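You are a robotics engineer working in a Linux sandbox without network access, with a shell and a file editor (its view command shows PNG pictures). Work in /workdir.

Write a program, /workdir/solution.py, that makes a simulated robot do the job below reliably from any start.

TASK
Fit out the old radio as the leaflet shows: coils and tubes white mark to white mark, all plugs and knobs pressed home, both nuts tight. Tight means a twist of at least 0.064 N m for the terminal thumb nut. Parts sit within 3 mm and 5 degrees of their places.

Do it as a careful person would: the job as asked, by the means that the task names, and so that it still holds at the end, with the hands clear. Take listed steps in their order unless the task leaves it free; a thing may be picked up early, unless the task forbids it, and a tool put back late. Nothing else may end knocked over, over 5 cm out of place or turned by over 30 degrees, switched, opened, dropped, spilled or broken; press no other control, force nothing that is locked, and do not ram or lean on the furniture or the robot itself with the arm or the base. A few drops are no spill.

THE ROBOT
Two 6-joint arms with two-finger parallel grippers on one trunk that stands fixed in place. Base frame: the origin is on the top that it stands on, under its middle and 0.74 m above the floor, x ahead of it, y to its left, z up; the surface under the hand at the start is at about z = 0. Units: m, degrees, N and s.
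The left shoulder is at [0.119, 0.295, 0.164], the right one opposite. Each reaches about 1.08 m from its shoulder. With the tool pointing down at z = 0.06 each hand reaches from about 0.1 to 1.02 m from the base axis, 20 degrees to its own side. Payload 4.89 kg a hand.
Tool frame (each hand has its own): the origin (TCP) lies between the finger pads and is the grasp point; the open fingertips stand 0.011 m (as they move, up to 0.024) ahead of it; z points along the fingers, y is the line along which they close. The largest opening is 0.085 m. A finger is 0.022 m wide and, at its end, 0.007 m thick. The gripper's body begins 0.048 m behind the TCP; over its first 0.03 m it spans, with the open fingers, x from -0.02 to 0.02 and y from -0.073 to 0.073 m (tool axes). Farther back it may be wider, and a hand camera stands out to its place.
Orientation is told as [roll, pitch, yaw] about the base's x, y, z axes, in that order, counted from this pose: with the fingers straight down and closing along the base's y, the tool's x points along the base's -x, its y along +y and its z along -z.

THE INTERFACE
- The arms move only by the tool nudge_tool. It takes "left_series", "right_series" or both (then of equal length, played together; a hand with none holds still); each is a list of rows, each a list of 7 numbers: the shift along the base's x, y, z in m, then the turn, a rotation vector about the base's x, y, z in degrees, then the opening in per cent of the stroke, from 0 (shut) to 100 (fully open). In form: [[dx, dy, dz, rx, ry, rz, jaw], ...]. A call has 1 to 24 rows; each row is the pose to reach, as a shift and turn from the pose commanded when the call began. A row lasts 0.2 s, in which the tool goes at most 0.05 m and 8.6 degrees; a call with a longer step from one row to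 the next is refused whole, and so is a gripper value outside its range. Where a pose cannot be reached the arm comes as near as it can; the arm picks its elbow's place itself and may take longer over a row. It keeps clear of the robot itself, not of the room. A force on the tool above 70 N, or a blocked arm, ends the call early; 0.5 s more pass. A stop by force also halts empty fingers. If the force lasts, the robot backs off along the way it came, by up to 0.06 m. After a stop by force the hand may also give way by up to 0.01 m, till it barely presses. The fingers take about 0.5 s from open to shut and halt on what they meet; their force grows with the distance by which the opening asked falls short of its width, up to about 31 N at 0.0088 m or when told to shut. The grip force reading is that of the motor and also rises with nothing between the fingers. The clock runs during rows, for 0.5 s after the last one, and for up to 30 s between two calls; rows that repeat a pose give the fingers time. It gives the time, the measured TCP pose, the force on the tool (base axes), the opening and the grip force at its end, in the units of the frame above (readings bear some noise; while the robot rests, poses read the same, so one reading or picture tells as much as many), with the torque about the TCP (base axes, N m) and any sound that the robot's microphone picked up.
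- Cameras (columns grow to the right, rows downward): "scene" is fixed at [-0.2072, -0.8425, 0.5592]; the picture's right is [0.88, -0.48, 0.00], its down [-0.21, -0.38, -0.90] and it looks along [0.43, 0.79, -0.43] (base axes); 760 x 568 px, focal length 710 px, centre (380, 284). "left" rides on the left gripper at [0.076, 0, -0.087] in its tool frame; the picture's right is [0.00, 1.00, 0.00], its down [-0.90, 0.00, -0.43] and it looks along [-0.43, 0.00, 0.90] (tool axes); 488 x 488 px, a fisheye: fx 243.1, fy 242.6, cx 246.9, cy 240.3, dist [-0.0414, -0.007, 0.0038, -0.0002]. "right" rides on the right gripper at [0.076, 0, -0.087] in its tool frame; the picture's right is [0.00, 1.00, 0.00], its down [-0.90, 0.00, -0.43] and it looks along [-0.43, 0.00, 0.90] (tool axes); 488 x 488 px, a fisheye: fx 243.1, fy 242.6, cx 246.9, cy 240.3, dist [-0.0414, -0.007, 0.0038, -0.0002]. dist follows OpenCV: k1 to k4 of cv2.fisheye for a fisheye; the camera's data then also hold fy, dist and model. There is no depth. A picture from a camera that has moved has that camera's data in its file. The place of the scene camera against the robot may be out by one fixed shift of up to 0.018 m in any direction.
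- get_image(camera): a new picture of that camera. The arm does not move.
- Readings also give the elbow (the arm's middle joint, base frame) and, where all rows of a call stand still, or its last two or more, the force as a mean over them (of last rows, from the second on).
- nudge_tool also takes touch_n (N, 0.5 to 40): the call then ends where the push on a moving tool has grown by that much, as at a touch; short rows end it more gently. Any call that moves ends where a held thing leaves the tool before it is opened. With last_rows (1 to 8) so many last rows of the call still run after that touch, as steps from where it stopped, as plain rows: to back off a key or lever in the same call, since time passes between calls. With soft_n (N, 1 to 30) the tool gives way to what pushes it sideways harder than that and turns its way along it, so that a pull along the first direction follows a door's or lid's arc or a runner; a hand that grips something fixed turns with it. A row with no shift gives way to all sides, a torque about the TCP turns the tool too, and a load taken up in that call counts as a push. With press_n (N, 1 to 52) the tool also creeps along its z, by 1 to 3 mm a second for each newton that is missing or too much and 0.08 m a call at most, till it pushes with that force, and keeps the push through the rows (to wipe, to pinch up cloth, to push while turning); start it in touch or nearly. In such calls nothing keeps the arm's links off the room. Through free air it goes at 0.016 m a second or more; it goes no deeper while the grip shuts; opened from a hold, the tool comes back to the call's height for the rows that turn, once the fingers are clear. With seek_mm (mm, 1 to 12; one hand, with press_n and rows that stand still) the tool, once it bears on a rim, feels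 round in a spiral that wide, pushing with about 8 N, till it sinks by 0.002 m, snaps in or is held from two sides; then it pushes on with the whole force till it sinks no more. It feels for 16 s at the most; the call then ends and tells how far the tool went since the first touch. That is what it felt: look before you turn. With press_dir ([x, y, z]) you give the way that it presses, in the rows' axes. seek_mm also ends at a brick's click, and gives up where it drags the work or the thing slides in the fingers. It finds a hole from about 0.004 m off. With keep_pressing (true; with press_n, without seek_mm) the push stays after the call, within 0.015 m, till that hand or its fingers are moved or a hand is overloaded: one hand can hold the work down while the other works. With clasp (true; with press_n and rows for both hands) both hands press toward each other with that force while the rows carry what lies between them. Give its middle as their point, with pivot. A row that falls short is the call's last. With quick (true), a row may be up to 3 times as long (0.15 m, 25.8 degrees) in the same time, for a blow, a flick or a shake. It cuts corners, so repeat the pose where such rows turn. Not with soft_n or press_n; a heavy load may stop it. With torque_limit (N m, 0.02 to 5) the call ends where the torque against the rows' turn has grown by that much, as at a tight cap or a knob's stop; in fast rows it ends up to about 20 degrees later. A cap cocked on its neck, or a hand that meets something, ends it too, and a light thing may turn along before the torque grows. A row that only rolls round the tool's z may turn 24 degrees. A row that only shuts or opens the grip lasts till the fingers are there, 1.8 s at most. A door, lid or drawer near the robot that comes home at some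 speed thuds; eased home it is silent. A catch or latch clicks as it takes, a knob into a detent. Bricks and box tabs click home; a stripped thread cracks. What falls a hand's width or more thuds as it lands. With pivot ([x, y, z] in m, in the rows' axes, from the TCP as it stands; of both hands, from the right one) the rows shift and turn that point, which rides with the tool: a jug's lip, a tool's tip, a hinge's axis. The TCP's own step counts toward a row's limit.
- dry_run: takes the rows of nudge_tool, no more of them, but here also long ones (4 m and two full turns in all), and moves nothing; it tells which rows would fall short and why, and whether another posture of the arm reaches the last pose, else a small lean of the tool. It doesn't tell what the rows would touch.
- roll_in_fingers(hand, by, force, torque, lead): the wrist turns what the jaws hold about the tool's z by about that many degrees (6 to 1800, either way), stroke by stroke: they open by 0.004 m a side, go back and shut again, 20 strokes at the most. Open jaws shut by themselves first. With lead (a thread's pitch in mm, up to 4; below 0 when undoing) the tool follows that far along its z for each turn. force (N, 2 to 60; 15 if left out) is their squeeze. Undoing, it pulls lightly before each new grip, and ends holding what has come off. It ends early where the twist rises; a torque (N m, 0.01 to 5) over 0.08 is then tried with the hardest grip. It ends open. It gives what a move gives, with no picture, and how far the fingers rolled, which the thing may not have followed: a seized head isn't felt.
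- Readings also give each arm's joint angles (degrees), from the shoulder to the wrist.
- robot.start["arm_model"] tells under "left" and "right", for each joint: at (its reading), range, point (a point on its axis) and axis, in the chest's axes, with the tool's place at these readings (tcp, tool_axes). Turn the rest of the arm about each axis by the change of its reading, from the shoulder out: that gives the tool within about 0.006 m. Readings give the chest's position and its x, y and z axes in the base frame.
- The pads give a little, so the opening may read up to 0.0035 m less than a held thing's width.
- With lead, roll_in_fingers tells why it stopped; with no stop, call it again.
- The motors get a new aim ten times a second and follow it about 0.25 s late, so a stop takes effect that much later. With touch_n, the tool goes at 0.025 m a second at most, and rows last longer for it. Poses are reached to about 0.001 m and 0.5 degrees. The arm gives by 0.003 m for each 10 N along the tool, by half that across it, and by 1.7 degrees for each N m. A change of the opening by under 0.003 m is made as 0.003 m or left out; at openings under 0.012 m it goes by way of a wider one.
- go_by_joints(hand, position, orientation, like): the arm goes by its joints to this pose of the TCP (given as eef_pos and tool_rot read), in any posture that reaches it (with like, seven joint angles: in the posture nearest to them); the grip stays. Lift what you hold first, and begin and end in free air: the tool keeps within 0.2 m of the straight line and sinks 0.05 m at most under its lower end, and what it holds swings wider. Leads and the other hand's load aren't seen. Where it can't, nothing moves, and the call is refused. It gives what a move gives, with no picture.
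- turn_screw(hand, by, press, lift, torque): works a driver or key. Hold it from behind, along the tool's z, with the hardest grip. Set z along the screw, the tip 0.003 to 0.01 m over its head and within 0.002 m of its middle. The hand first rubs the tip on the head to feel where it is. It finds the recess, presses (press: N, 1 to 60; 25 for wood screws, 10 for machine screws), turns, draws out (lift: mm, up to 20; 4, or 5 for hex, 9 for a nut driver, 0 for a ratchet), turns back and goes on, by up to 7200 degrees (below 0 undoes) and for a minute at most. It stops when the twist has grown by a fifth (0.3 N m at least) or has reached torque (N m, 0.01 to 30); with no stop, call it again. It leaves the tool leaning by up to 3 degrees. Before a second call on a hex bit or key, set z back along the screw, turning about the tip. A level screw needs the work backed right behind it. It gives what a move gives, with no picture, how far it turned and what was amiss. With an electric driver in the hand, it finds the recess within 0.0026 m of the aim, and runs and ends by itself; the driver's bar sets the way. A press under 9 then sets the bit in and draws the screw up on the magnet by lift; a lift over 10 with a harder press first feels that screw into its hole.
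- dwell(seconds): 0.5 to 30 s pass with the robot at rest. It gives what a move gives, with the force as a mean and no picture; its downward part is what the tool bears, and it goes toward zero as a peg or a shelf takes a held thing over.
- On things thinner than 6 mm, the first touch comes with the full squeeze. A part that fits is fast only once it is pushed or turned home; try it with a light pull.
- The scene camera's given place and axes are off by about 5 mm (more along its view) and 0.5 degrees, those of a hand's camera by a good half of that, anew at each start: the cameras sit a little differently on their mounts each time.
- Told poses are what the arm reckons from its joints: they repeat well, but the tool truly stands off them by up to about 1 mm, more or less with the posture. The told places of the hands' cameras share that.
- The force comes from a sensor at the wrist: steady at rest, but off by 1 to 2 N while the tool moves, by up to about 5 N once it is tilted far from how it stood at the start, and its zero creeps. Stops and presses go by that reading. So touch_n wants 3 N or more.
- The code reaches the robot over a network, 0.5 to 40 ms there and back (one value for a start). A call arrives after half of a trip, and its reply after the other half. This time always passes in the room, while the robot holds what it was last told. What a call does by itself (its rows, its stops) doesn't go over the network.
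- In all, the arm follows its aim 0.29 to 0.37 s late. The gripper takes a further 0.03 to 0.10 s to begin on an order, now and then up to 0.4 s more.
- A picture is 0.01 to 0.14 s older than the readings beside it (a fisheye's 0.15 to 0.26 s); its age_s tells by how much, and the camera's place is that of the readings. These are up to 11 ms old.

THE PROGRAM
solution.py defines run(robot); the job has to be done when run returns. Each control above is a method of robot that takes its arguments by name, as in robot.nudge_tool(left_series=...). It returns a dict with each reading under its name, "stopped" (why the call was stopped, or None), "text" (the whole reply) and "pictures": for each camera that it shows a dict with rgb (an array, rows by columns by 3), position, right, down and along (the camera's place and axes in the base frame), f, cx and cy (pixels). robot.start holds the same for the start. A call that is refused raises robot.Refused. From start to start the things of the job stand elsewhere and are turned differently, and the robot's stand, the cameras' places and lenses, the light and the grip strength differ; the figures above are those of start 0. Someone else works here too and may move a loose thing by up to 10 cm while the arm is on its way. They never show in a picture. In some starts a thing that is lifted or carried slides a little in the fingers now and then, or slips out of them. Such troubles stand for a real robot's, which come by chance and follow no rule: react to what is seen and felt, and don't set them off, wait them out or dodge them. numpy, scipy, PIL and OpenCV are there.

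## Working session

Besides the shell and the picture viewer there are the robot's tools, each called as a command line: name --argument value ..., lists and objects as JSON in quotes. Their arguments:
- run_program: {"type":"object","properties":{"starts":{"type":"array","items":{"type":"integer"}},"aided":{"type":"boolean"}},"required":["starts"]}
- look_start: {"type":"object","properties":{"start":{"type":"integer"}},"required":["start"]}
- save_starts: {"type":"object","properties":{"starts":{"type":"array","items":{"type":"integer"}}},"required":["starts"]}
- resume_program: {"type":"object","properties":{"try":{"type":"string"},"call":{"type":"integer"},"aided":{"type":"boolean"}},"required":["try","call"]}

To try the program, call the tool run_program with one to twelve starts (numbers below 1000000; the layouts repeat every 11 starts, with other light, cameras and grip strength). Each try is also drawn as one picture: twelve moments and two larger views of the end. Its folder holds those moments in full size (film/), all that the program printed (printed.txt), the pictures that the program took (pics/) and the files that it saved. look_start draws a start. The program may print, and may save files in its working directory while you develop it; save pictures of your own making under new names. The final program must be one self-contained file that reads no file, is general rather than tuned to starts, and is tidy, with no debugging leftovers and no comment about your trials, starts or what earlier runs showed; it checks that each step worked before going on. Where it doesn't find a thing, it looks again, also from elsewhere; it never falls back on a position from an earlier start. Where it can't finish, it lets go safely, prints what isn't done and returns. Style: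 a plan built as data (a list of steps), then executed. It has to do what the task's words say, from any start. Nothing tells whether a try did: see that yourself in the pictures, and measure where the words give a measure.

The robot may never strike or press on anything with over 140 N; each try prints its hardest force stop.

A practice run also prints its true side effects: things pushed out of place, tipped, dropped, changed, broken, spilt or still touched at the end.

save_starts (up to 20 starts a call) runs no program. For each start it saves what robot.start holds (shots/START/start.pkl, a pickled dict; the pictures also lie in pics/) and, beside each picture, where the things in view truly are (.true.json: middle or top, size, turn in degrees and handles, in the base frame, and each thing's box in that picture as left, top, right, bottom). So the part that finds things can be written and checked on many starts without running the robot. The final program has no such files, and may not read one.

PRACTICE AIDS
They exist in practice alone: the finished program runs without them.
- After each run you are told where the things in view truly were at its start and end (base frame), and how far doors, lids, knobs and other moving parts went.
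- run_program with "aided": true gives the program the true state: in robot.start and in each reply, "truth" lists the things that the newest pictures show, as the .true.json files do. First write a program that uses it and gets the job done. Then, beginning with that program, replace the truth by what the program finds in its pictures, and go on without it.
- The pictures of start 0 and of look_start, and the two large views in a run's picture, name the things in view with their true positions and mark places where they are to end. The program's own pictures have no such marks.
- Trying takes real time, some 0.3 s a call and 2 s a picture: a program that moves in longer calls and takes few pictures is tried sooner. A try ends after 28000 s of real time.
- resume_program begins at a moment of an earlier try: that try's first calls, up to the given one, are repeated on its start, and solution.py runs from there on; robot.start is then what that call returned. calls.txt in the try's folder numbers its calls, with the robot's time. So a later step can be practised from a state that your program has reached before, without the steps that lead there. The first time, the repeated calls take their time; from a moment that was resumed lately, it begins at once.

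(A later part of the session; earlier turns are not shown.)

```bash
cd /workdir; cat dev/c3_kinds.py dev/c4_chart.py dev/d1_grips.py
```

```text
# ---------------------------------------------------------------------------------------------
# Colours, and how each thing looks from above
# ---------------------------------------------------------------------------------------------

# Middle and spread of log(red / green), log(blue / green) and log(green), each counted from the mat's.
TINTS = {
    "mat": ((0.0, 0.0, -0.1), (0.07, 0.07, 0.45)),
    "red": ((1.2, 0.0, -0.5), (0.33, 0.3, 0.9)),
    "green": ((-0.52, -0.33, 0.05), (0.22, 0.22, 0.7)),
    "brown": ((0.56, -0.07, -0.4), (0.18, 0.17, 0.6)),
    "amber": ((0.38, -0.6, 0.0), (0.16, 0.33, 0.8)),
    "glass": ((0.17, 0.15, 0.15), (0.08, 0.08, 0.5)),
    "black": ((0.23, 0.08, -0.95), (0.1, 0.11, 0.5)),
    "wood": ((0.38, -0.15, 0.4), (0.11, 0.11, 0.4)),
    "board": ((0.5, 0.08, -0.2), (0.22, 0.14, 0.8)),
    "paper": ((0.22, 0.07, 0.55), (0.09, 0.11, 0.35)),
}


def bar(low, high, outer, inner=-1):
    """A region (mm) from low to high along a thing and, on both sides, from inner to outer across it."""
    return lambda u, v: (u > low) & (u < high) & (abs(v) < outer) & (abs(v) > inner)


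def band(inner, outer):
    return lambda u, v: (np.hypot(u, v) >= inner) & (np.hypot(u, v) < outer)


def coil_look(tint):
    return [(tint, bar(-8, 22, 12), 0.6), ("brown", bar(-30, -13, 11), 0.3), ("mat", bar(-30, 30, 29, 23), 0.1)]


def tube_look(base, bulb):
    return [(base, bar(-44, -23, 11), 0.3), (bulb, bar(1, 37, 11), 0.4), ("thing", bar(-44, 40, 11), 0.15),
            ("mat", bar(-44, 30, 29, 23), 0.15)]


RADIO_LOOK = [("board", bar(-175, 175, 83), 0.3), ("thing", bar(-175, 175, 83), 0.4),
              ("mat", bar(-180, 180, 108, 96), 0.2), ("mat", lambda u, v: bar(-88, 88, 200, 188)(v, u), 0.1)]
HOLDER_LOOK = [("wood", bar(-83, 83, 57), 0.3), ("thing", bar(-83, 83, 57), 0.4),
               ("mat", bar(-86, 86, 74, 66), 0.15), ("mat", lambda u, v: bar(-60, 60, 100, 92)(v, u), 0.15)]
LEAFLET_LOOK = [("paper", bar(0, 10, 205), 0.3), ("thing", bar(0, 24, 205), 0.3), ("mat", bar(-12, -2, 205), 0.2),
                ("mat", bar(0, 14, 236, 216), 0.2)]


@dataclass(eq=False)
class Kind:
    """A kind of part. Held from above, its foot is `hold` mm from the TCP and the jaws stand `width`
    mm apart; a plug lies on its side and is picked up by its base, `base` mm wide."""
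    name: str
    shape: Shape
    look: list
    hold: float
    width: float
    base: float = 0

    @property
    def length(self):
        return self.shape.bodies[0].heights[-1]

    def middle(self, place):
        return apply(place, Z * self.length / 2)

    def tip(self, place):
        """The point that meets the seat first."""
        return apply(place, -Z * PIN_LENGTH * MM * bool(self.base))

    def resting(self, middle, angle, floor=0.0):
        """Its pose when it rests on a level floor."""
        if not self.base:
            return pose((*middle[:2], floor))
        axis = turn(Z * angle) @ turn(Y * -2) @ X
        return frame((*(middle[:2] - axis[:2] * self.length / 2), floor + self.base / 2 * MM), axis, Z)

    def balls(self, place):
        """Balls that cover a part of this kind."""
        radius = self.shape.bodies[0].half[0]
        if self.base:
            balls = [(0, 0, z, 1.05 * radius) for z in np.linspace(0.002, self.length - 0.01, 7)]
        else:
            balls = [(*point, 0.007) for point in circle(0.005 * Z, radius - 0.005, 14)[0]]
            balls.append((0, 0, self.length / 2, self.width / 2 * MM))
        balls = np.array(balls)
        return np.column_stack([apply(place, balls[:, :3]), balls[:, 3]])


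GREEN_COIL = Kind("green coil", COIL, coil_look("green"), 54, 35.5, 31.5)
RED_COIL = Kind("red coil", COIL, coil_look("red"), 54, 35.5, 31.5)
DETECTOR = Kind("detector tube", TUBE, tube_look("amber", "amber"), 65, 35.5, 30.2)
AMPLIFIER = Kind("amplifier tube", TUBE, tube_look("black", "glass"), 65, 35.5, 30.2)
TUNING_DIAL = Kind("tuning dial", DIAL, [("black", band(19, 32), 0.7), ("mat", band(40, 46), 0.3)], 33.5, 33.7)
FILAMENT_KNOB = Kind("filament knob", KNOB, [("black", band(11, 19), 0.55), ("mat", band(25, 31), 0.45)], 33, 24)
THUMB_NUT = Kind("thumb nut", NUT, [("thing", band(0, 7), 0.45), ("amber", band(0, 7), 0.15),
                                    ("mat", band(13, 19), 0.4)], 25.7, 18)


@dataclass(eq=False)
class Part:
    kind: Kind
    place: np.ndarray

    @property
    def middle(self):
        return self.kind.middle(self.place)


# ---------------------------------------------------------------------------------------------
# Finding things on the bench
# ---------------------------------------------------------------------------------------------

CELL = 0.002


def hues(rgb):
    level = np.log(rgb + np.float32(4))
    return level - level[..., 1:2] * np.float32((1, 0, 1))


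def mat_hue(views):
    """The mat's colour for one camera: the commonest one in front of the robot."""
    points = np.mgrid[0.1:0.55:0.01, -0.5:0.5:0.01, 0:1].reshape(3, -1).T
    seen = []
    for view in views:
        local = apply(inverse(view.place()), points)
        seen.append(hues(view.sample(view.rgb, view.pixels(local[view.sees(local)])))[:, [0, 2, 1]])
    seen = np.vstack(seen)
    hue = np.median(seen, 0)
    for width in (0.15, 0.08):
        hue = np.median(seen[norm(seen[:, :2] - hue[:2]) < width], 0)
    return hue


class Chart:
    """Views laid flat on a level plane and merged: for each tint, how well each cell matches it."""

    def __init__(self, views, mats, height, low, high):
        self.low = np.array(low, float)
        xs, ys = (np.arange(a, b, CELL, dtype=np.float32) for a, b in zip(low, high))
        self.points = np.stack(np.broadcast_arrays(xs[:, None], ys[None], np.float32(height)), -1)
        self.tints = {name: np.zeros(self.points.shape[:2], np.float32) for name in TINTS}
        total = np.full(self.points.shape[:2], 1e-9, np.float32)
        for view in views:
            local = apply(inverse(view.place()), self.points).astype(np.float32)
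            seen = view.sees(local)
            colour = hues(view.sample(view.rgb, view.pixels(local)))[..., [0, 2, 1]] - np.float32(mats[view.hand])
            plain = np.float32(seen & (norm(colour[..., :2]) < 0.11) & (abs(colour[..., 2]) < 0.8))[..., None]
            blurred = cv2.GaussianBlur(np.concatenate([colour * plain, plain], -1), (0, 0), 12)
            colour -= blurred[..., :3] / (blurred[..., 3:] + 0.01)
            distance = norm(local)
            steepness = (view.place()[2, 3] - height) / distance
            weight = np.float32(seen * np.maximum(steepness, 0) ** 8 / distance ** 2)
            total += weight
            for name, (middle, spread) in TINTS.items():
                off = (colour - np.float32(middle)) / np.float32(spread)
                self.tints[name] += weight * np.exp(-0.5 * np.einsum("ijk,ijk->ij", off, off))
        for tint in self.tints.values():
            tint /= total
        self.seen = total > 1e-3
        self.tints["thing"] = self.seen - self.tints["mat"]

    def erase(self, solids):
        """Blank out the cells under the solids."""
        for solid in solids:
            level = self.points * (1, 1, 0) + Z * solid.place[2, 3]
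            covered = solid.distance(level) < 0.002
            for name, tint in self.tints.items():
                tint[covered] = 0.6 * (name == "mat")

    def matches(self, look, angles=(0,), count=6, least=0.35):
        """The best places for a look: score, middle and angle of each."""
        u, v = np.mgrid[-120:121, -120:121] * CELL / MM
        half = int(max(np.hypot(u, v)[region(u, v)].max() for _, region, _ in look) * MM / CELL) + 1
        u, v = np.mgrid[-half:half + 1, -half:half + 1] * CELL / MM
        best, best_angle = np.zeros((2, *self.seen.shape), np.float32)
        for angle in angles:
            cos, sin = np.cos(np.radians(angle)), np.sin(np.radians(angle))
            kernels = {}
            for name, region, weight in look:
                inside = region(u * cos + v * sin, v * cos - u * sin)
                kernels[name] = kernels.get(name, 0) + np.float32(inside * weight / inside.sum())
            score = sum(cv2.filter2D(self.tints[name], -1, kernel, borderType=cv2.BORDER_CONSTANT)
                        for name, kernel in kernels.items())
            best_angle[score > best] = angle
            best = np.maximum(best, score)
        cells = np.argwhere((best == ndimage.maximum_filter(best, 13)) & (best > least))
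        found = [(float(best[i, j]), self.low + CELL * np.array([i, j]), float(best_angle[i, j])) for i, j in cells]
        return sorted(found, key=lambda match: -match[0])[:count]


def best_views(views, point, count):
    """The views that show a point best."""
    shown = [(norm(local), i) for i, view in enumerate(views)
             for local in [apply(inverse(view.place()), point)] if view.sees(local)]
    return [views[i] for _, i in sorted(shown)[:count]]


def fit_resting(kind, place, views, floor=0.0):
    """Fit a part that rests on a floor. One end of a plug may lie on something; only several views tell."""
    if not kind.base:
        return fit(kind.shape, place, views, [0.005, 0.005, 0.0005, 0, 0, 0], (5, 4, 3, 2, 1.5))[:2]
    if len(views) > 1:
        place = fit(kind.shape, place, views, [0.004, 0.005, 0.005, 8, 5, 0], (4, 3, 2, 1.5))[0]
        level = kind.resting(kind.middle(place), heading(place[:3, 2]), floor)
        rise = BELLY * (place[2, 2] - level[2, 2])
        rise *= abs(rise) > 0.0035
        place = frame(level[:3, 3] + Z * max(-rise, 0), level[:3, 2] + Z * rise / BELLY, Z)
    return fit(kind.shape, place, views, [0.0005, 0.005, 0.005, 8, 0.7, 0], (6, 4, 3, 2, 1.5))[:2]


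def find_board(chart, views, shape, look):
    """The pose of a flat thing that stands on the bench, or None."""
    fits = []
    for score, middle, angle in chart.matches(look, range(0, 180, 3), 2, 0.5):
        near = best_views(views, (*middle, 0.02), 4)
        for half_turn in (0, 180):
            place = pose((*middle, 0), turn(Z * (angle + half_turn)))
            place, support, _ = fit(shape, place, near, [0.006, 0.006, 0.0003, 0, 0, 3], (5, 4, 3, 2, 1.5))
            fits.append((score + support, support, place))
    _, support, place = max(fits, key=lambda entry: entry[0], default=(0, 0, None))
    return place if support > 0.28 else None


def hunt_radio(place, view):
    """The radio's pose as a single view shows it, if that is within a finger's width of `place`."""
    starts = [shifted(place, (x, y, 0)) for x, y in itertools.product((0, -0.008, 0.008), repeat=2)]
    fits = [fit(RADIO, start, [view], [0.006] * 3 + [0.2, 0.2, 1], (6, 4, 3, 2, 1.5))[:2] for start in starts]
    return max(fits, key=lambda entry: entry[1])


def find_parts(chart, views, kind, floor=0.0):
    """What may be parts of a kind, each with its merit, the surest first."""
    found = []
    for score, middle, angle in chart.matches(kind.look, range(0, 360, 12) if kind.base else (0,), 6, 0.45):
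        place = kind.resting(middle, angle, floor)
        place, support = fit_resting(kind, place, best_views(views, kind.middle(place), 4), floor)
        found.append((score + support, Part(kind, place)))
    return sorted(found, key=lambda entry: -entry[0])


# ---------------------------------------------------------------------------------------------
# Choosing how to take hold
# ---------------------------------------------------------------------------------------------

HOVER = 0.065


@dataclass
class Grasp:
    """A way to take a part off the table; one that is not `direct` serves only to lay it elsewhere."""
    part: Part
    tool: np.ndarray
    width: float
    spare: float
    direct: bool
    hand: str = None


def side_grip(width, along=9, depth=12, roll=0, pitch=0, flip=0):
    """The tool across a plug, coming from its +x side, with the camera toward the pins."""
    axes = turn(Z * roll) @ turn(Y * pitch) @ frame((0, 0, 0), -X, -Z)[:3, :3] @ turn(Z * flip)
    return backed(pose(Z * along * MM, axes), finger_reach(width) - depth * MM)


def top_grip(kind, yaw=0, pitch=0):
    """The tool over a part's top; when it leans, the fingertips go no lower than when it is upright."""
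    reach = finger_reach(kind.width * MM)
    tips = pointing_down(Z * (kind.hold * MM - reach + 0.011 * abs(np.sin(np.radians(pitch)))), yaw)
    return backed(tips @ pose(axes=turn(Y * pitch)), reach)


def grasps(part):
    """The ways to take a part off the table, each with what speaks against it."""
    kind = part.kind
    if not kind.base:
        for yaw, pitch, spare in itertools.product(range(0, 360, 15), (0, -15, 15, -28, 28), (16, 8)):
            tool = pose(part.place[:3, 3]) @ top_grip(kind, yaw, pitch)
            yield (pitch != 0) * 8 + abs(pitch) / 10 + (spare < 16), Grasp(part, tool, kind.width * MM, spare * MM, not pitch)
        return
    level, top = frame(part.place[:3, 3], part.place[:3, 2], Z), kind.length / MM
    spots = [(9, kind.base, 0), (4, kind.base, 1), (-13, 14.5, 4)]
    spots += [(along, 2 * kind.shape.bodies[0].radius((along + np.arange(-11, 12)) * MM).max() / MM, 9)
              for along in (38, 60, top)]
    for (along, width, cost), depth, roll, pitch, flip, spare in itertools.product(
            spots, (12, 7), (0, -15, 15, -30, 30), (0, 20, -20, 40), (0, 180), (16, 8)):
        if along == 9 or (abs(pitch) < 30 and (along > 0 or (pitch == 0 and abs(roll) < 20))):
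            cost += abs(roll) / 10 + abs(pitch) / 12 + flip / 180 + (depth < 12) + (spare < 16)
            tool = level @ side_grip(width * MM, along, depth, roll, pitch, flip)
            yield cost, Grasp(part, tool, width * MM, spare * MM, along < 20)


def crowding(leeway):
    """What speaks against a move that has so little room."""
    return max(0, 7 - leeway / MM) + 8 * max(0, 2 - leeway / MM)


def best_grasp(body, parts, suitable, failed):
    """The best grasp for any of the parts, or None.

    Only the suitable hands can go on with a part, and grasps like those that failed count as worse.
    """
    options = []
    for cost, grasp in itertools.chain(*map(grasps, parts)):
        closed, opened = (hand_balls(gap) for gap in (grasp.width, grasp.width + grasp.spare))
        if (apply(grasp.tool, closed[:, :3])[:, 2] - closed[:, 3]).min() > 0.0012:
            opened[:, :3] = apply(grasp.tool, opened[:, :3])
            for hand in HANDS:
                shift, angle = apart(body.aim[hand], grasp.tool)
                across = max(0, grasp.tool[1, 3] * (1 if hand == "right" else -1))
                alike = [apart(miss.tool, grasp.tool) for miss in failed if miss.hand == hand]
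                alike = sum(max(0, 10 - off / 0.008 - swing / 6) for off, swing in alike)
                options.append((cost + 2 * shift + angle / 150 + 12 * across + alike + 12 * (hand not in suitable),
                                replace(grasp, hand=hand, direct=grasp.direct and hand in suitable), opened))
    best, limit = None, 50
    for cost, grasp, balls in sorted(options, key=lambda option: option[0]):
        if cost > limit:
            break
        if body.arms[grasp.hand].solve(grasp.tool) is None:
            continue
        if cost + crowding(body.room.gap(balls[None], [grasp.part])[0]) < limit:
            cost += crowding(body.leeway(grasp.hand, [backed(grasp.tool, HOVER), grasp.tool],
                                         grasp.width + grasp.spare, [grasp.part]))
            if cost < limit:
                best, limit = grasp, cost
    return best
```

```bash
cd /workdir; cat dev/d2_scene.py
```

```text
# ---------------------------------------------------------------------------------------------
# What is where
# ---------------------------------------------------------------------------------------------

BENCH = (-0.04, -0.68), (0.72, 0.72)
SURVEY = [(x, y * side) for side in (1, -1) for x, y in ((0.42, 0.38), (0.24, 0.36), (0.14, 0.15), (0.38, 0.10))]
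SECOND_LOOK = [(x, y) for y in (0.45, 0.22, 0, -0.22, -0.5) for x in (0.47, 0.22)]
SURE = 1.15  # colour score plus edge support from which a part counts as found


class Scene:
    """The things on the bench, as the hand cameras show them."""

    def __init__(self, body):
        self.body, self.room = body, body.room
        self.mounts, self.mats = dict.fromkeys(HANDS, CAMERA_MOUNT), {}
        self.radio, self.holder, self.surveyed = None, None, False
        self.loose, self.fitted, self.leaflet_foot = [], [], []
        self.room.solids["leaflet"] = [s for y in (-0.2, 0.2) for s in moved(LEAFLET, pose((0.44, y, 0)))]
        self.room.solids["other work"] = [Solid(pose((0.3, -0.85, 0)), np.array((0.4, 0.22, 0.06)))]

    def view(self, hand, picture):
        return View(picture, hand, {h: self.body.tool(h) for h in HANDS}, self.body.bare_hull(), self.mounts)

    def look(self, hand):
        self.body.rest(hand, 1)
        return self.view(hand, self.body.robot.get_image(camera=hand)["pictures"][hand])

    def past_fitted(self, view):
        """The view without what the fitted parts and the loads in the hands hide."""
        balls = [part.kind.balls(part.place) for part in self.fitted]
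        balls += [np.column_stack([apply(view.tools[hand], load[:, :3]), load[:, 3]])
                  for hand, load in self.body.load.items() if load is not None]
        return view.behind(np.vstack(balls)) if balls else view

    def watch(self, spots, yaw=0.0):
        """Views from high above those of the spots that a hand can get over."""
        views = []
        for x, y in spots:
            near = "left" if y > 0 else "right"
            for hand, swing in itertools.product((near, other(near)), (0, -45, 45, -90, 90, 180)):
                tool = pointing_down((x, y, 0.285), yaw + swing * np.sign(y or 1))
                tool = shifted(tool, -CAMERA_MOUNT[0, 3] * tool[:3, 0])
                if self.body.load[hand] is None and self.body.leeway(hand, [tool], STROKE) > 0.008:
                    try:
                        self.body.jaw[hand] = STROKE
                        self.body.travel(hand, tool)
                    except Trouble:
                        continue
                    views.append(self.past_fitted(self.look(hand)))
                    break
        return views

    def chart(self, views, height, bounds=BENCH, boards=True):
        """A chart of the views from which everything that is already known has been blanked out."""
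        chart = Chart(views, self.mats, height, *bounds)
        chart.erase(self.leaflet_foot)
        for name in ("radio", "holder") if boards else ():
            chart.erase(self.room.solids.get(name, [])[:1])
        return chart

    def find_left_wall(self, views):
        self.mats["left"] = mat_hue(views)
        chart = Chart(views, self.mats, 0, (0.2, 0.3), (0.55, 0.8))
        mat = np.flatnonzero(chart.tints["mat"].sum(0) > 0.5 * np.maximum(chart.seen.sum(0), 40))
        if len(mat):
            self.room.left_wall = chart.points[0, mat[-1], 1] + 0.04

    def find_fixtures(self, views):
        """Find the leaflet, the radio and the tube holder, as far as they are not known yet."""
        if not self.leaflet_foot:
            for _, middle, angle in self.chart(views, 0.002).matches(LEAFLET_LOOK, range(-6, 7), 1, 0.65):
                place = pose((*middle, 0), turn(Z * angle))
                self.room.solids["leaflet"], self.room.back_wall = moved(LEAFLET, place), middle[0] + 0.21
                self.leaflet_foot = [Solid(place @ pose((0.15, 0, 0)), np.array((0.15, 0.22, 0.01)))]
        if self.radio is None:
            self.set_radio(find_board(self.chart(views, 0.022), views, RADIO, RADIO_LOOK))
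        if self.holder is None:
            self.set_holder(find_board(self.chart(views, 0.02), views, HOLDER, HOLDER_LOOK))

    def set_holder(self, place):
        if place is not None:
            self.holder, self.room.solids["holder"] = place, moved(HOLDER.bodies, place)

    def set_radio(self, place):
        if place is not None and self.radio is not None:
            for part in self.fitted:
                self.put(part, place @ inverse(self.radio) @ part.place)
        if place is not None:
            self.radio, self.room.solids["radio"] = place, moved(RADIO.bodies, place)

    def put(self, part, place):
        part.place = place
        self.room.solids[part] = moved(part.kind.shape.bodies, place)

    def add(self, part, group=None):
        (self.loose if group is None else group).append(part)
        self.put(part, part.place)

    def forget(self, part):
        self.room.solids.pop(part, None)
        self.loose = [known for known in self.loose if known is not part]
        self.fitted = [known for known in self.fitted if known is not part]

    def missing(self, wanted):
        kinds = list(wanted)
        for part in self.loose:
            if part.kind in kinds:
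                kinds.remove(part.kind)
        return kinds

    def find_loose(self, views, wanted):
        """Add those of the wanted parts that are not known yet and that the views show."""
        if not self.missing(wanted):
            return
        charts = {True: self.chart(views, 0.018), False: self.chart(views, 0.005)}
        blanked = []
        for kind in dict.fromkeys(self.missing(wanted)):
            for part in self.loose:
                for chart in charts.values() if part not in blanked else ():
                    chart.erase([Solid(pose(b[:3]), np.full(3, b[3] + 0.002), True) for b in part.kind.balls(part.place)])
            blanked = list(self.loose)
            for merit, part in find_parts(charts[bool(kind.base)], views, kind):
                crowded = any(known.kind is kind and norm(known.middle - part.middle) < 0.8 * kind.width * MM
                              for known in self.loose)
                if merit > SURE and kind in self.missing(wanted) and not crowded:
                    self.add(part)

    def calibrate(self, hand, views):
        """Learn how the hand's camera sits on its mount by turning it above the radio."""
        for height, yaw in itertools.product((0.14, 0.19), sorted(range(-180, 180, 15), key=abs)):
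            tools = [pointing_down((*self.radio[:2, 3], height), yaw + swing) for swing in (-90, 0, 90)]
            if self.body.leeway(hand, tools, STROKE) > 0.015:
                break
        self.body.travel(hand, tools[0], tools[1:])
        close = [self.look(hand)]
        for _ in tools[1:]:
            self.body.spin(hand, -90)
            close.append(self.look(hand))
        seen = np.concatenate([hunt_radio(self.radio, view)[0][:3, 3] for view in close])
        slopes = np.vstack([np.hstack([np.eye(3)[:, :2], -view.tools[hand][:3, :3]]) for view in close])
        values = np.linalg.lstsq(slopes, seen, rcond=None)[0]
        if abs(slopes @ values - seen).max() > 0.0015:
            raise Trouble("the radio is not where it was seen")
        self.mounts[hand] = shifted(self.mounts[hand], values[2:])
        far = best_views([view for view in views if view.hand == hand], self.radio[:3, 3], 3)
        place, support, change = fit(RADIO, pose((*values[:2], 0), self.radio[:3, :3]), close + far,
                                     [0.004, 0.004, 0.0003, 0.1, 0.1, 1], (5, 4, 3, 2, 1.5, 1.5),
                                     camera_sigma=[0.004] * 3 + [0.6] * 3)
        if support < 0.4:
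            raise Trouble("the radio is not clear in the pictures")
        self.mounts[hand] = nudged(self.mounts[hand], change)
        self.set_radio(place)

    def survey(self, wanted):
        """Look over the whole bench, calibrate the cameras and find everything."""
        self.radio = None
        views = [self.look(hand) for hand in HANDS] + self.watch(SURVEY[:2])
        self.find_left_wall([view for view in views if view.hand == "left"])
        for spots, yaw in ((SURVEY[2:], 0), (SECOND_LOOK, 90)):
            if self.radio is None or self.holder is None or not self.leaflet_foot:
                views += self.watch(spots, yaw)
                self.mats = {hand: mat_hue([view for view in views if view.hand == hand]) for hand in HANDS}
                self.find_fixtures(views)
        if self.radio is None:
            raise Trouble("the radio was not found")
        for hand in reversed(HANDS):
            self.calibrate(hand, views)
        self.refit_holder(views)
        self.find_loose(views, wanted)
        self.surveyed = True
        if self.missing(wanted):
            self.search(wanted)

    def find_radio(self):
        views = self.watch(SURVEY)
        self.set_radio(find_board(self.chart(views, 0.022, boards=False), views, RADIO, RADIO_LOOK))

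    def search(self, wanted, near=None):
        """Look again for the wanted parts that are not known: near a spot first, then everywhere."""
        if near is not None:
            x, y = np.clip(near[0], 0.16, 0.47), np.clip(near[1], -0.52, 0.42)
            self.find_loose(self.watch([(x, y - 0.05), (x + 0.02, y + 0.05)]), wanted)
        views = []
        for spots, yaw in ((SURVEY, 0), (SECOND_LOOK, 90)):
            if self.missing(wanted):
                views += self.watch(spots, yaw)
                for part in self.loose:
                    self.forget(part)
                self.find_loose(views, wanted)

    def confirm(self, part, view):
        """Check a part in a close view and correct its place; false if it is no longer there."""
        kind, view = part.kind, self.past_fitted(view)
        floor = 0.0 if kind.base else part.place[2, 3]
        place, support = fit_resting(kind, part.place, [view], floor)
        middle = kind.middle(place)
        chart = Chart([view], self.mats, middle[2] if kind.base else floor + 0.005, middle[:2] - 0.08, middle[:2] + 0.08)
        score = max([score for score, at, _ in chart.matches(kind.look, [heading(place[:3, 2])])
                     if norm(at - middle[:2]) < 0.02], default=0)
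        there = support > 0.6 or (support > 0.3 and score > 0.5)
        if there:
            self.put(part, place)
        return there

    def refit_holder(self, views):
        if self.holder is not None:
            place, support, _ = fit(HOLDER, self.holder, views, [0.003, 0.003, 0.0002, 0, 0, 1], (4, 3, 2, 1.5))
            self.set_holder(place if support > 0.4 else None)

    def refit_radio(self, view):
        """Correct the radio's place in a close view; false if it is no longer there."""
        view, sigma = self.past_fitted(view), [0.003, 0.003, 0.0007, 0.1, 0.1, 0.4]
        place, support, _ = fit(RADIO, self.radio, [view], sigma, (5, 3, 2, 1.5, 1.5))
        if support < 0.5:
            start = hunt_radio(self.radio, view)[0]
            place, support, _ = max((place, support, _), fit(RADIO, shifted(start, -start[2, 3] * Z), [view], sigma),
                                    key=lambda entry: entry[1])
        if support > 0.3:
            self.set_radio(place)
        return support > 0.3
```

```bash
cd /workdir; cat dev/d3_hands.py
```

```text
# ---------------------------------------------------------------------------------------------
# Picking up, handing over and inspecting
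# ---------------------------------------------------------------------------------------------

MEETINGS = list(itertools.product((0.2, 0.25), (0.33, 0.29, 0.37), (0, -0.06, 0.06), (45, 32, 58)))
LOOK_ROUND = (-150, -90, -30, 30, 90, 150)  # wrist angles at which a plug is shown to the other hand
SWINGS = (0, 12, -12, 25, -25, 40, -40, 55, -55, 70, -70, 85, -85)  # how a plug may have turned in the fingers


@dataclass
class Hold:
    """A part in a hand: its pose in the tool frame, and what is to happen to it next."""
    hand: str
    kind: Kind
    grip: np.ndarray
    stage: str


def centred(grip):
    """Where a part ends up when the jaws close on it; its x axis then faces a hand that is beside it."""
    beside = abs(grip[2, 2]) < 0.75
    return frame(grip[:3, 3] * (1, 0, 1), grip[:3, 2] * (1, 0, 1), -Z if beside else X)


def viewpoint(kind, place):
    """From where the free hand looks at a plug's pins and base."""
    return backed(place @ side_grip(kind.base * MM), 0.04)


def find_mark(kind, grip, views, carrier):
    """The angle about a plug's axis at which its white mark is, or None.

    Glare runs along the whole base, the mark only along its lower part.
    """
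    angles = np.arange(0, 360, 2)
    out = np.stack([np.cos(np.radians(angles)), np.sin(np.radians(angles)), 0 * angles], -1)
    points = out[:, None] * kind.base / 2 * MM + np.array([5, 8, 11, 14, 18.5, 20, 21.5])[:, None] * Z * MM
    score = np.zeros(len(angles))
    for view in views:
        relative = inverse(view.place(carrier)) @ grip
        facing = (out * unit((inverse(relative)[:3, 3] - points[:, 2]) * (1, 1, 0))).sum(-1)
        white = view.sample(view.tone, view.pixels(apply(relative, points))).min(-1)
        contrast = np.clip(white[:, :4].min(1) - white[:, 4:].mean(1), 0, None)
        score += contrast * np.clip(3 * facing - 0.8, 0, 1)
    score = ndimage.uniform_filter1d(score, 11, mode="wrap")
    best = angles[score.argmax()]
    return float(best) if score.max() > 1 + 1.5 * score[abs(wrap(angles - best)) > 40].max() else None


class Handler:
    """Brings a part from the bench into a grip from above in which its pose is known."""

    def __init__(self, body, scene):
        self.body, self.scene = body, scene
        self.hold, self.lost_at = None, None
        self.suitable, self.failed = HANDS, []

    def note(self, hand, kind, grip, stage):
        self.hold = Hold(hand, kind, grip, stage)
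        self.body.load = {hand: kind.balls(grip), other(hand): None}

    def shut(self, hand, width):
        """Close the jaws on something of about that width; if there is nothing, open them again."""
        before = self.body.jaw[hand]
        self.body.grip(hand, 0)
        found = abs(self.body.gap(hand) - width) < 0.0055
        if not found:
            self.body.grip(hand, before)
        return found

    def give_up(self):
        """From now on the part no longer counts as held."""
        self.body.load[self.hold.hand], self.hold = None, None

    def let_go(self, spare=0.01):
        hand = self.hold.hand
        self.give_up()
        self.body.grip(hand, self.body.gap(hand) + spare)

    def notice_loss(self):
        if self.hold and (self.body.gap(self.hold.hand) < 0.008 or self.body.squeeze(self.hold.hand) < 5):
            print(f"The {self.hold.kind.name} has slipped out of the {self.hold.hand} hand.")
            self.lost_at = self.body.tool(self.hold.hand)[:3, 3]
            self.let_go(0.02)

    def refit(self, views, sigma, grip=None):
        """The held part's pose in the tool frame as the views show it, and the support for that."""
        hold = self.hold
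        start = hold.grip if grip is None else grip
        return fit(hold.kind.shape, start, views, sigma, (9, 6, 4, 3, 2, 1.5), hold.hand)[:2]

    def locate(self, views):
        """The same for a plug that is held from the side, where it can swing between the fingers."""
        grip, fits = self.hold.grip, []
        pinch = pose(apply(grip, Z * ((0.012 * Z - grip[:3, 3]) @ grip[:3, 2])))
        for angle in SWINGS:
            start = pinch @ pose(axes=turn(Y * angle)) @ inverse(pinch) @ grip
            fits.append(self.refit(views, [0.005, 0.001, 0.005, 1, 8, 0], start))
            if fits[0][1] > 0.4:
                break
        best = max(fits, key=lambda entry: entry[1])
        return best if best[1] > max(0.45, fits[0][1] + 0.12) else fits[0]

    def approach(self, grasp):
        """Hover over a part and look at it closely; returns the corrected grasp pose."""
        body, part, hand, tool = self.body, grasp.part, grasp.hand, grasp.tool
        body.jaw[hand] = grasp.width + grasp.spare
        for _ in range(3):
            body.travel(hand, backed(tool, HOVER), [tool])
            before = part.place
            if not self.scene.confirm(part, self.scene.look(hand)):
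                self.lost_at = part.middle
                self.scene.forget(part)
                raise Trouble("it is no longer where it was seen")
            tool = part.place @ inverse(before) @ tool
            if body.leeway(hand, [backed(tool, HOVER), tool], body.jaw[hand], [part]) < -0.004:
                raise Trouble("there is no room for the fingers")
            if norm(part.middle - part.kind.middle(before)) < 0.003:
                return tool
        raise Trouble("its place is not clear")

    def pick(self, kind, wanted):
        body, scene = self.body, self.scene
        if self.lost_at is not None or scene.missing([kind]):
            scene.search(wanted, self.lost_at)
            self.lost_at = None
        grasp = best_grasp(body, [part for part in scene.loose if part.kind is kind], self.suitable, self.failed)
        if grasp is None:
            raise Trouble("it was not found" if scene.missing([kind]) else "it cannot be reached")
        self.failed.append(grasp)
        hand, part, tool = grasp.hand, grasp.part, self.approach(grasp)
        body.settle(hand, backed(tool, 0.045))
        if body.feel(hand, tool) > 0.0025 or not self.shut(hand, grasp.width):
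            body.glide(hand, backed(tool, HOVER))
            raise Trouble("the fingers missed it")
        scene.forget(part)
        stage = "lay down" if not grasp.direct else "hand over" if kind.base else "fit"
        self.note(hand, kind, centred(inverse(body.tool(hand)) @ part.place), stage)
        lifted = max(backed(tool, HOVER), shifted(tool, HOVER * Z),
                     key=lambda end: min(body.leeway(hand, [blend(tool, end, 0.15), end]), 0.003))
        body.glide(hand, lifted, 0.08)

    def lay_down(self):
        """Lay the held part on a free spot of the mat. A plug comes in aslant, in case it hangs."""
        body, hold = self.body, self.hold
        hand, kind, here = hold.hand, hold.kind, body.tool(hold.hand)
        options = []
        for x, y in itertools.product(np.arange(0.2, 0.48, 0.03), np.arange(-0.51, 0.5, 0.03)):
            space = body.room.gap(np.array([[[x, y, 0.02, 0.055]]]))[0]
            for angle in range(0, 360, 45) if space > -0.01 else ():
                place = kind.resting(np.array([x, y]), angle)
                tool = (place if kind.base else spun(place, angle)) @ inverse(hold.grip)
                shift, swing = apart(here, tool)
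                options.append((shift + swing / 1000 - 15 * space, place, tool))
        for _, place, tool in sorted(options, key=lambda option: option[0]):
            start = shifted(tool, 0.09 * (Z + place[:3, 2]) if kind.base else HOVER * Z)
            way = [start, shifted(tool, 0.022 * Z), tool]
            again = place @ (side_grip(kind.base * MM) if kind.base else top_grip(kind))
            if (min(body.leeway(hand, way), body.leeway(hand, [tool, shifted(tool, HOVER * Z)], 0.055)) > 0.009
                    and max(body.leeway(h, [backed(again, HOVER), again], 0.055) for h in self.suitable) > 0.009):
                break
        else:
            raise Trouble("there is no free spot to lay it down")
        body.travel(hand, way[0], way[1:])
        body.glide(hand, way[1], 0.05)
        body.feel(hand, shifted(tool, -0.002 * Z), 12 if kind.base else 5, 0.015)
        self.let_go(0.016)
        self.scene.add(Part(kind, place))
        body.glide(hand, shifted(tool, HOVER * Z))

    def meeting(self, kind, top_hand, base_grip=None):
        """A pose for a plug between the hands: one comes from its top, the other from its +x side."""
        body, base_hand = self.body, other(top_hand)
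        for height, x, y, rise in MEETINGS:
            axis = turn(X * rise) @ Y * (1, 1 if top_hand == "left" else -1, 1)
            place = frame((x, y, height), axis, Z)
            top, looking = place @ top_grip(kind), viewpoint(kind, place)
            giving = looking if base_grip is None else place @ inverse(base_grip)
            ways = [(top_hand, [backed(top, 0.09), top]), (base_hand, [giving, backed(giving, 0.04)]),
                    (base_hand, [looking, backed(looking, 0.05)])]
            if all(body.leeway(hand, poses, STROKE) > 0.006 for hand, poses in ways):
                return place
        raise Trouble("the hands find no place to meet")

    def hand_over(self):
        """The other hand takes the plug by its top."""
        body, scene, hold = self.body, self.scene, self.hold
        giver, taker, kind = hold.hand, other(hold.hand), hold.kind
        place = self.meeting(kind, taker, hold.grip)
        body.travel(giver, place @ inverse(hold.grip))
        body.jaw[taker] = kind.width * MM + 0.022
        body.travel(taker, backed(place @ top_grip(kind), 0.09), alone=False)
        grip, support = self.locate([scene.look(giver), scene.look(taker)])
        hold.stage, body.load[giver] = "lay down", np.vstack([body.load[giver], kind.balls(grip)])
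        if support < 0.25 or apart(grip, hold.grip)[1] > 30:
            raise Trouble("it does not lie in the fingers as it should")
        place = body.tool(giver) @ grip
        tool = place @ top_grip(kind)
        body.glide(taker, backed(tool, 0.06))
        if body.feel(taker, tool, 7) > 0.004 or not self.shut(taker, kind.width * MM):
            body.glide(taker, backed(tool, 0.09))
            raise Trouble("the other hand missed it")
        self.note(taker, kind, centred(inverse(body.tool(taker)) @ place), "inspect")
        body.grip(giver, 0.058)
        body.glide(giver, backed(body.aim[giver], 0.04))

    def present(self):
        """Hold the plug in front of the free hand's camera."""
        body, hand, kind = self.body, self.hold.hand, self.hold.kind
        place = frame(*(body.tool(hand) @ self.hold.grip)[:3, [3, 2]].T, Z)
        if place[2, 2] > 0.9 or body.leeway(other(hand), [viewpoint(kind, place)], STROKE) < 0:
            place = self.meeting(kind, hand)
            body.travel(hand, place @ top_grip(kind))
        body.jaw[other(hand)] = STROKE
        body.travel(other(hand), viewpoint(kind, place), alone=False)

    def show(self, wrists):
        """The free hand's views of the plug at some angles of the wrist that holds it."""
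        views = []
        for wrist in wrists:
            self.body.face(self.hold.hand, wrist)
            views.append(self.scene.look(other(self.hold.hand)))
        return views

    def inspect(self):
        """Turn the plug before the free hand's camera to find its pose and its white mark."""
        body, hold = self.body, self.hold
        hand, kind, slack = hold.hand, hold.kind, [0.0015] * 3 + [0.1] * 3
        self.present()
        views = self.show(LOOK_ROUND)
        grip = fit(kind.shape, hold.grip, views, [0.003, 0.003, 0.004, 4, 4, 0], (8, 5, 3, 2, 1.5), hand, slack)[0]
        angle = find_mark(kind, grip, views, hand)
        if angle is None:
            raise Trouble("its white mark was not found")
        grip = spun(grip, angle)
        eye = heading((inverse(grip) @ views[-1].place(hand))[:3, 3])
        views += self.show(sorted((wrap(body.wrist_after(hand, aside - eye)) for aside in (-38, 38)), reverse=True))
        body.glide(other(hand), backed(body.aim[other(hand)], 0.05))
        grip, support, _ = fit(keyed(kind.shape), grip, views, [0.001, 0.001, 0.001, 1, 1, 5],
                               (3, 2, 1.5, 1.5), hand, slack)
        if support < 0.3:
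            raise Trouble("its pose in the fingers is not clear")
        self.note(hand, kind, grip, "fit")

    def hand_back(self):
        """The free hand takes the plug by its base again, turned so that the next grip will differ."""
        body, hold = self.body, self.hold
        giver, taker, kind = hold.hand, other(hold.hand), hold.kind
        self.present()
        facing = heading(body.tool(giver)[:3, :3].T @ body.tool(taker)[:3, 2])
        body.face(giver, body.wrist_after(giver, facing + 60))
        place = frame(*(body.tool(giver) @ hold.grip)[:3, [3, 2]].T, Z)
        tool = place @ side_grip(kind.base * MM)
        body.grip(taker, 0.055)
        if body.feel(taker, tool, 7) > 0.004 or not self.shut(taker, kind.base * MM):
            body.glide(taker, backed(tool, 0.06))
            raise Trouble("the other hand missed it")
        self.note(taker, kind, centred(inverse(body.tool(taker)) @ place), "hand over")
        body.grip(giver, 0.058)
        body.glide(giver, backed(body.aim[giver], 0.09))
```

```bash
cd /workdir; cat dev/d4_job.py
```

```text
# ---------------------------------------------------------------------------------------------
# The job
# ---------------------------------------------------------------------------------------------

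SEEK, PUSH, FIRM_PUSHES = 9, (23, 28), (34, 45)  # newtons: feeling for the seat, in the fingers, on the top
TWIST, PITCH = 0.11, 0.8  # for the thumb nuts: N m and mm
RUN_DOWN = 1500, 4300  # the least and the most degrees by which a nut turns till it is tight
ABOVE = 0.055
ATTEMPTS = 10


@dataclass(eq=False)
class Step:
    """A part of this kind is to go to `seat` in the radio's frame: `start` sets it on, `finish` makes it fast."""
    name: str
    kind: Kind
    seat: np.ndarray
    start: str
    finish: str


@dataclass
class Seated:
    """A part that stands in its seat, the hand that put it there, and how far it has been turned."""
    part: Part
    hand: str
    tool: np.ndarray
    turned: float = 0.0


def plug_step(kind, socket):
    seat = pose(np.array((*SOCKETS[socket], SOCKET_TOP)) * MM, turn(Z * -90))
    return Step(f"{kind.name} in socket {socket + 1}", kind, seat, "push", "press_home")


def knob_step(kind, shaft):
    at, _, top = DRUMS[shaft]
    return Step(f"{kind.name} on shaft {shaft + 1}", kind, pose(np.array((*at, top + 2.5)) * MM), "push", "press_home")


def nut_step(post):
    seat = pose(np.array((*POSTS[post], COLLAR_TOP)) * MM)
    return Step(f"thumb nut on terminal {post + 1}", THUMB_NUT, seat, "set_on", "tighten")


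PLAN = [
    plug_step(GREEN_COIL, 0),
    plug_step(RED_COIL, 2),
    plug_step(DETECTOR, 3),
    plug_step(AMPLIFIER, 1),
    plug_step(AMPLIFIER, 4),
    plug_step(AMPLIFIER, 5),
    knob_step(TUNING_DIAL, 0),
    knob_step(TUNING_DIAL, 1),
    knob_step(FILAMENT_KNOB, 2),
    nut_step(0),
    nut_step(1),
]


class Job:
    """Works through the steps of a plan, checking each one and trying again where it has to."""

    def __init__(self, robot, plan):
        self.body = Body(robot, Room())
        self.scene = Scene(self.body)
        self.handler = Handler(self.body, self.scene)
        self.to_do, self.seated, self.doubts = list(plan), None, 0

    def wanted(self):
        return [step.kind for step in self.to_do]

    def seat_options(self, step, hand, grip, yaws):
        """The turns of a part about its seat that the hand has room for, best first, each with its way."""
        options = []
        for yaw in yaws:
            tool = self.scene.radio @ spun(step.seat, yaw) @ inverse(grip)
            way = [shifted(tool, ABOVE * Z), tool]
            way += [spun(tool, swing) for swing in (-150, 0, 150)] if step.finish == "tighten" else []
            leeway = self.body.leeway(hand, way, step.kind.width * MM + 0.01, ["radio"])
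            if leeway > -0.003:
                options.append((apart(self.body.aim[hand], tool)[1] - 20000 * min(leeway, 0.015), yaw, way))
        return [option[1:] for option in sorted(options, key=lambda option: option[0])]

    def fetch(self, step):
        """Pick up a part for the step. A plug is picked up by the hand that will not fit it."""
        grip = inverse(top_grip(step.kind))
        fitters = [hand for hand in HANDS if len(self.seat_options(step, hand, grip, range(0, 360, 15))) > 1]
        self.handler.suitable = [other(hand) if step.kind.base else hand for hand in fitters] or HANDS
        self.handler.pick(step.kind, self.wanted())

    def check_grip(self, view):
        """See in the hand's own view whether the part still sits in the fingers as it did."""
        hold = self.handler.hold
        if hold.kind.base:
            grip, support = self.handler.refit([view], [0.003, 0.0003, 0.002, 4, 4, 0])
            if support > 0.35 and norm((hold.kind.tip(grip) - hold.kind.tip(hold.grip))[:2]) > 0.0025 + 0.002 * self.doubts:
                hold.stage, hold.grip, self.doubts = "inspect", grip, self.doubts + 1
                raise Trouble("it has moved in the fingers")
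        else:
            grip, support = self.handler.refit([view], [0.002, 0.0002, 0.001, 0, 2, 0])
            if support > 0.3 and apart(grip, hold.grip)[0] > 0.0012:
                hold.grip = grip

    def fit(self, step):
        """Carry the held part over its seat, look, and set it on."""
        body, scene, hold = self.body, self.scene, self.handler.hold
        hand, kind = hold.hand, hold.kind
        options = self.seat_options(step, hand, hold.grip, [0] if kind.base else range(0, 360, 15))
        if not options:
            hold.stage = "hand back" if kind.base else "lay down"
            return
        yaw, way = options[0]
        body.travel(hand, way[0], way[1:])
        view = scene.look(hand)
        if not scene.refit_radio(view):
            scene.find_radio()
            raise Trouble("the radio is not where it was seen")
        self.check_grip(view)
        tool = scene.radio @ spun(step.seat, yaw) @ inverse(hold.grip)
        hold.stage, body.heard = "inspect" if kind.base else "lay down", ""
        try:
            body.settle(hand, shifted(tool, 0.02 * Z), kind.tip(hold.grip))
            getattr(self, step.start)(step, hand, tool)
        finally:
            if self.handler.hold:
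                body.glide(hand, shifted(body.aim[hand], 0.04 * Z), 0.04)

    def leave(self, step, hand, tool):
        """From now on the held part counts as standing in its seat."""
        self.handler.give_up()
        self.seated = Seated(Part(step.kind, self.scene.radio @ step.seat), hand, tool)
        self.scene.add(self.seated.part, self.scene.fitted)

    def done(self, step):
        self.to_do.remove(step)
        self.seated = None

    def withdraw(self, hand, width):
        """Open the fingers a little and lift them off the part."""
        self.body.grip(hand, max(self.body.gap(hand), width + 0.009))
        self.body.glide(hand, shifted(self.body.aim[hand], HOVER * Z))

    def push(self, step, hand, tool):
        """Push a plug or a knob onto its seat; `tool` is where the hand is when it is home."""
        body, plug = self.body, bool(step.kind.base)
        force = float(np.clip(body.squeeze(hand), *PUSH))
        left = body.feel(hand, tool, 5, 0.01)
        for seek in (left > 0.005 and not plug, True):
            if seek:
                body.press(hand, SEEK, seek_mm=3)
            left = body.sink(hand, force, tool[2, 3])
            if body.snapped() or left < 0.007:
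                break
        home = body.snapped() and left < 0.004
        if not home and (left > 0.008 or (plug and not body.held_down(hand))):
            raise Trouble("it does not go on its seat")
        self.leave(step, hand, tool)
        if home:
            self.done(step)
        self.withdraw(hand, step.kind.width * MM)

    def press_home(self, step):
        """Press on the top of the seated part with the shut fingers; returns whether it went home."""
        body, hand = self.body, self.seated.hand
        top = apply(self.seated.part.place, Z * (step.kind.length + finger_reach(0)))
        tool = frame(top, -Z, self.seated.tool[:3, 0])
        body.travel(hand, shifted(tool, 0.04 * Z), [tool])
        body.grip(hand, 0)
        body.settle(hand, shifted(tool, 0.015 * Z))
        body.feel(hand, shifted(tool, -0.004 * Z), 5, 0.015)
        for force in FIRM_PUSHES:
            left = body.sink(hand, force, top[2])
            if body.snapped():
                break
        body.glide(hand, shifted(tool, 0.04 * Z))
        return -0.004 < left < (0.0035 if body.snapped() else 0.002)

    def set_on(self, step, hand, tool):
        """Set a nut on its post; `tool` is where the hand is when the nut is tight."""
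        body = self.body
        left = body.feel(hand, tool, 4, 0.008)
        for way in ({"soft_n": 2}, {"seek_mm": 3}):
            if left > 0.0065:
                left = body.press(hand, SEEK, **way) - tool[2, 3]
        if not 0.002 < left < 0.0095:
            raise Trouble("it does not go on its post")
        self.leave(step, hand, tool)

    def return_to_seat(self, step):
        """Bring the open fingers round the seated part again, unless they are there."""
        body, hand, tool = self.body, self.seated.hand, shifted(self.seated.tool, 0.004 * Z)
        if apart(body.tool(hand), tool)[0] > 0.012:
            body.grip(hand, step.kind.width * MM + 0.014)
            body.travel(hand, shifted(tool, ABOVE * Z), [tool])
            body.settle(hand, shifted(tool, 0.04 * Z))
            body.feel(hand, tool)

    def tighten(self, step):
        """Turn the seated nut till the twist is there twice in a row; returns whether it has run down."""
        seated, stops = self.seated, 0
        self.return_to_seat(step)
        for _ in range(10):
            turned, stopped = self.body.roll(seated.hand, 720, PITCH, torque=TWIST)
            seated.turned += turned
            stops = stops + 1 if "rose to the torque" in stopped else 0
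            if stops == 2 or seated.turned > RUN_DOWN[1]:
                break
        tight = stops == 2 and seated.turned > RUN_DOWN[0]
        if tight:
            self.withdraw(seated.hand, step.kind.width * MM)
        return tight

    def take_back(self, step):
        """Take a part that cannot be made fast off its seat again."""
        body, handler, seated, kind = self.body, self.handler, self.seated, step.kind
        self.return_to_seat(step)
        there = handler.shut(seated.hand, kind.width * MM)
        for _ in range(5):
            if not (there and step.finish == "tighten" and body.held_down(seated.hand)):
                break
            seated.turned -= abs(body.roll(seated.hand, -720, -PITCH, torque=2 * TWIST)[0])
            body.grip(seated.hand, 0)
        if body.slide(seated.hand, shifted(body.aim[seated.hand], 0.04 * Z), 0.02, touch_n=30):
            self.withdraw(seated.hand, kind.width * MM)
            raise Trouble("it neither goes home nor comes off")
        self.scene.forget(seated.part)
        self.seated = None
        if there:
            handler.note(seated.hand, kind, inverse(top_grip(kind)), "inspect" if kind.base else "lay down")
        else:
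            handler.lost_at = seated.part.middle
        raise Trouble("it did not go home")

    def advance(self, step):
        """Do the next thing that the step needs."""
        handler = self.handler
        handler.notice_loss()
        if not self.scene.surveyed:
            self.scene.survey(self.wanted())
        elif self.seated:
            if getattr(self, step.finish)(step):
                self.done(step)
            else:
                self.take_back(step)
        elif handler.hold is None:
            self.fetch(step)
        elif handler.hold.stage == "fit":
            self.fit(step)
        else:
            getattr(handler, handler.hold.stage.replace(" ", "_"))()

    def carry_out(self, step):
        """Returns whether the step was done."""
        setbacks, self.doubts, self.handler.failed = 0, 0, []
        for _ in range(6 * ATTEMPTS):
            try:
                self.advance(step)
            except Trouble as trouble:
                print(f"{step.name}: {trouble}")
                setbacks += 1
            if step not in self.to_do or setbacks == ATTEMPTS:
                break
        return step not in self.to_do

    def clear_away(self):
        """Lay down what is still held and raise both hands."""
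        handler = self.handler
        for _ in range(4):
            try:
                handler.notice_loss()
                if handler.hold and handler.hold.kind.base and handler.hold.stage in ("inspect", "fit", "hand back"):
                    handler.hand_back()
                if handler.hold:
                    handler.lay_down()
                for hand in HANDS:
                    self.body.park(hand)
                return
            except Trouble as trouble:
                print(f"Clearing away: {trouble}")


def run(robot):
    job = Job(robot, PLAN)
    for step in PLAN:
        if not job.carry_out(step):
            break
    job.clear_away()
    for step in job.to_do:
        print(f"Not done: {step.name}")
    if not job.to_do:
        print("The radio is fitted out.")
```

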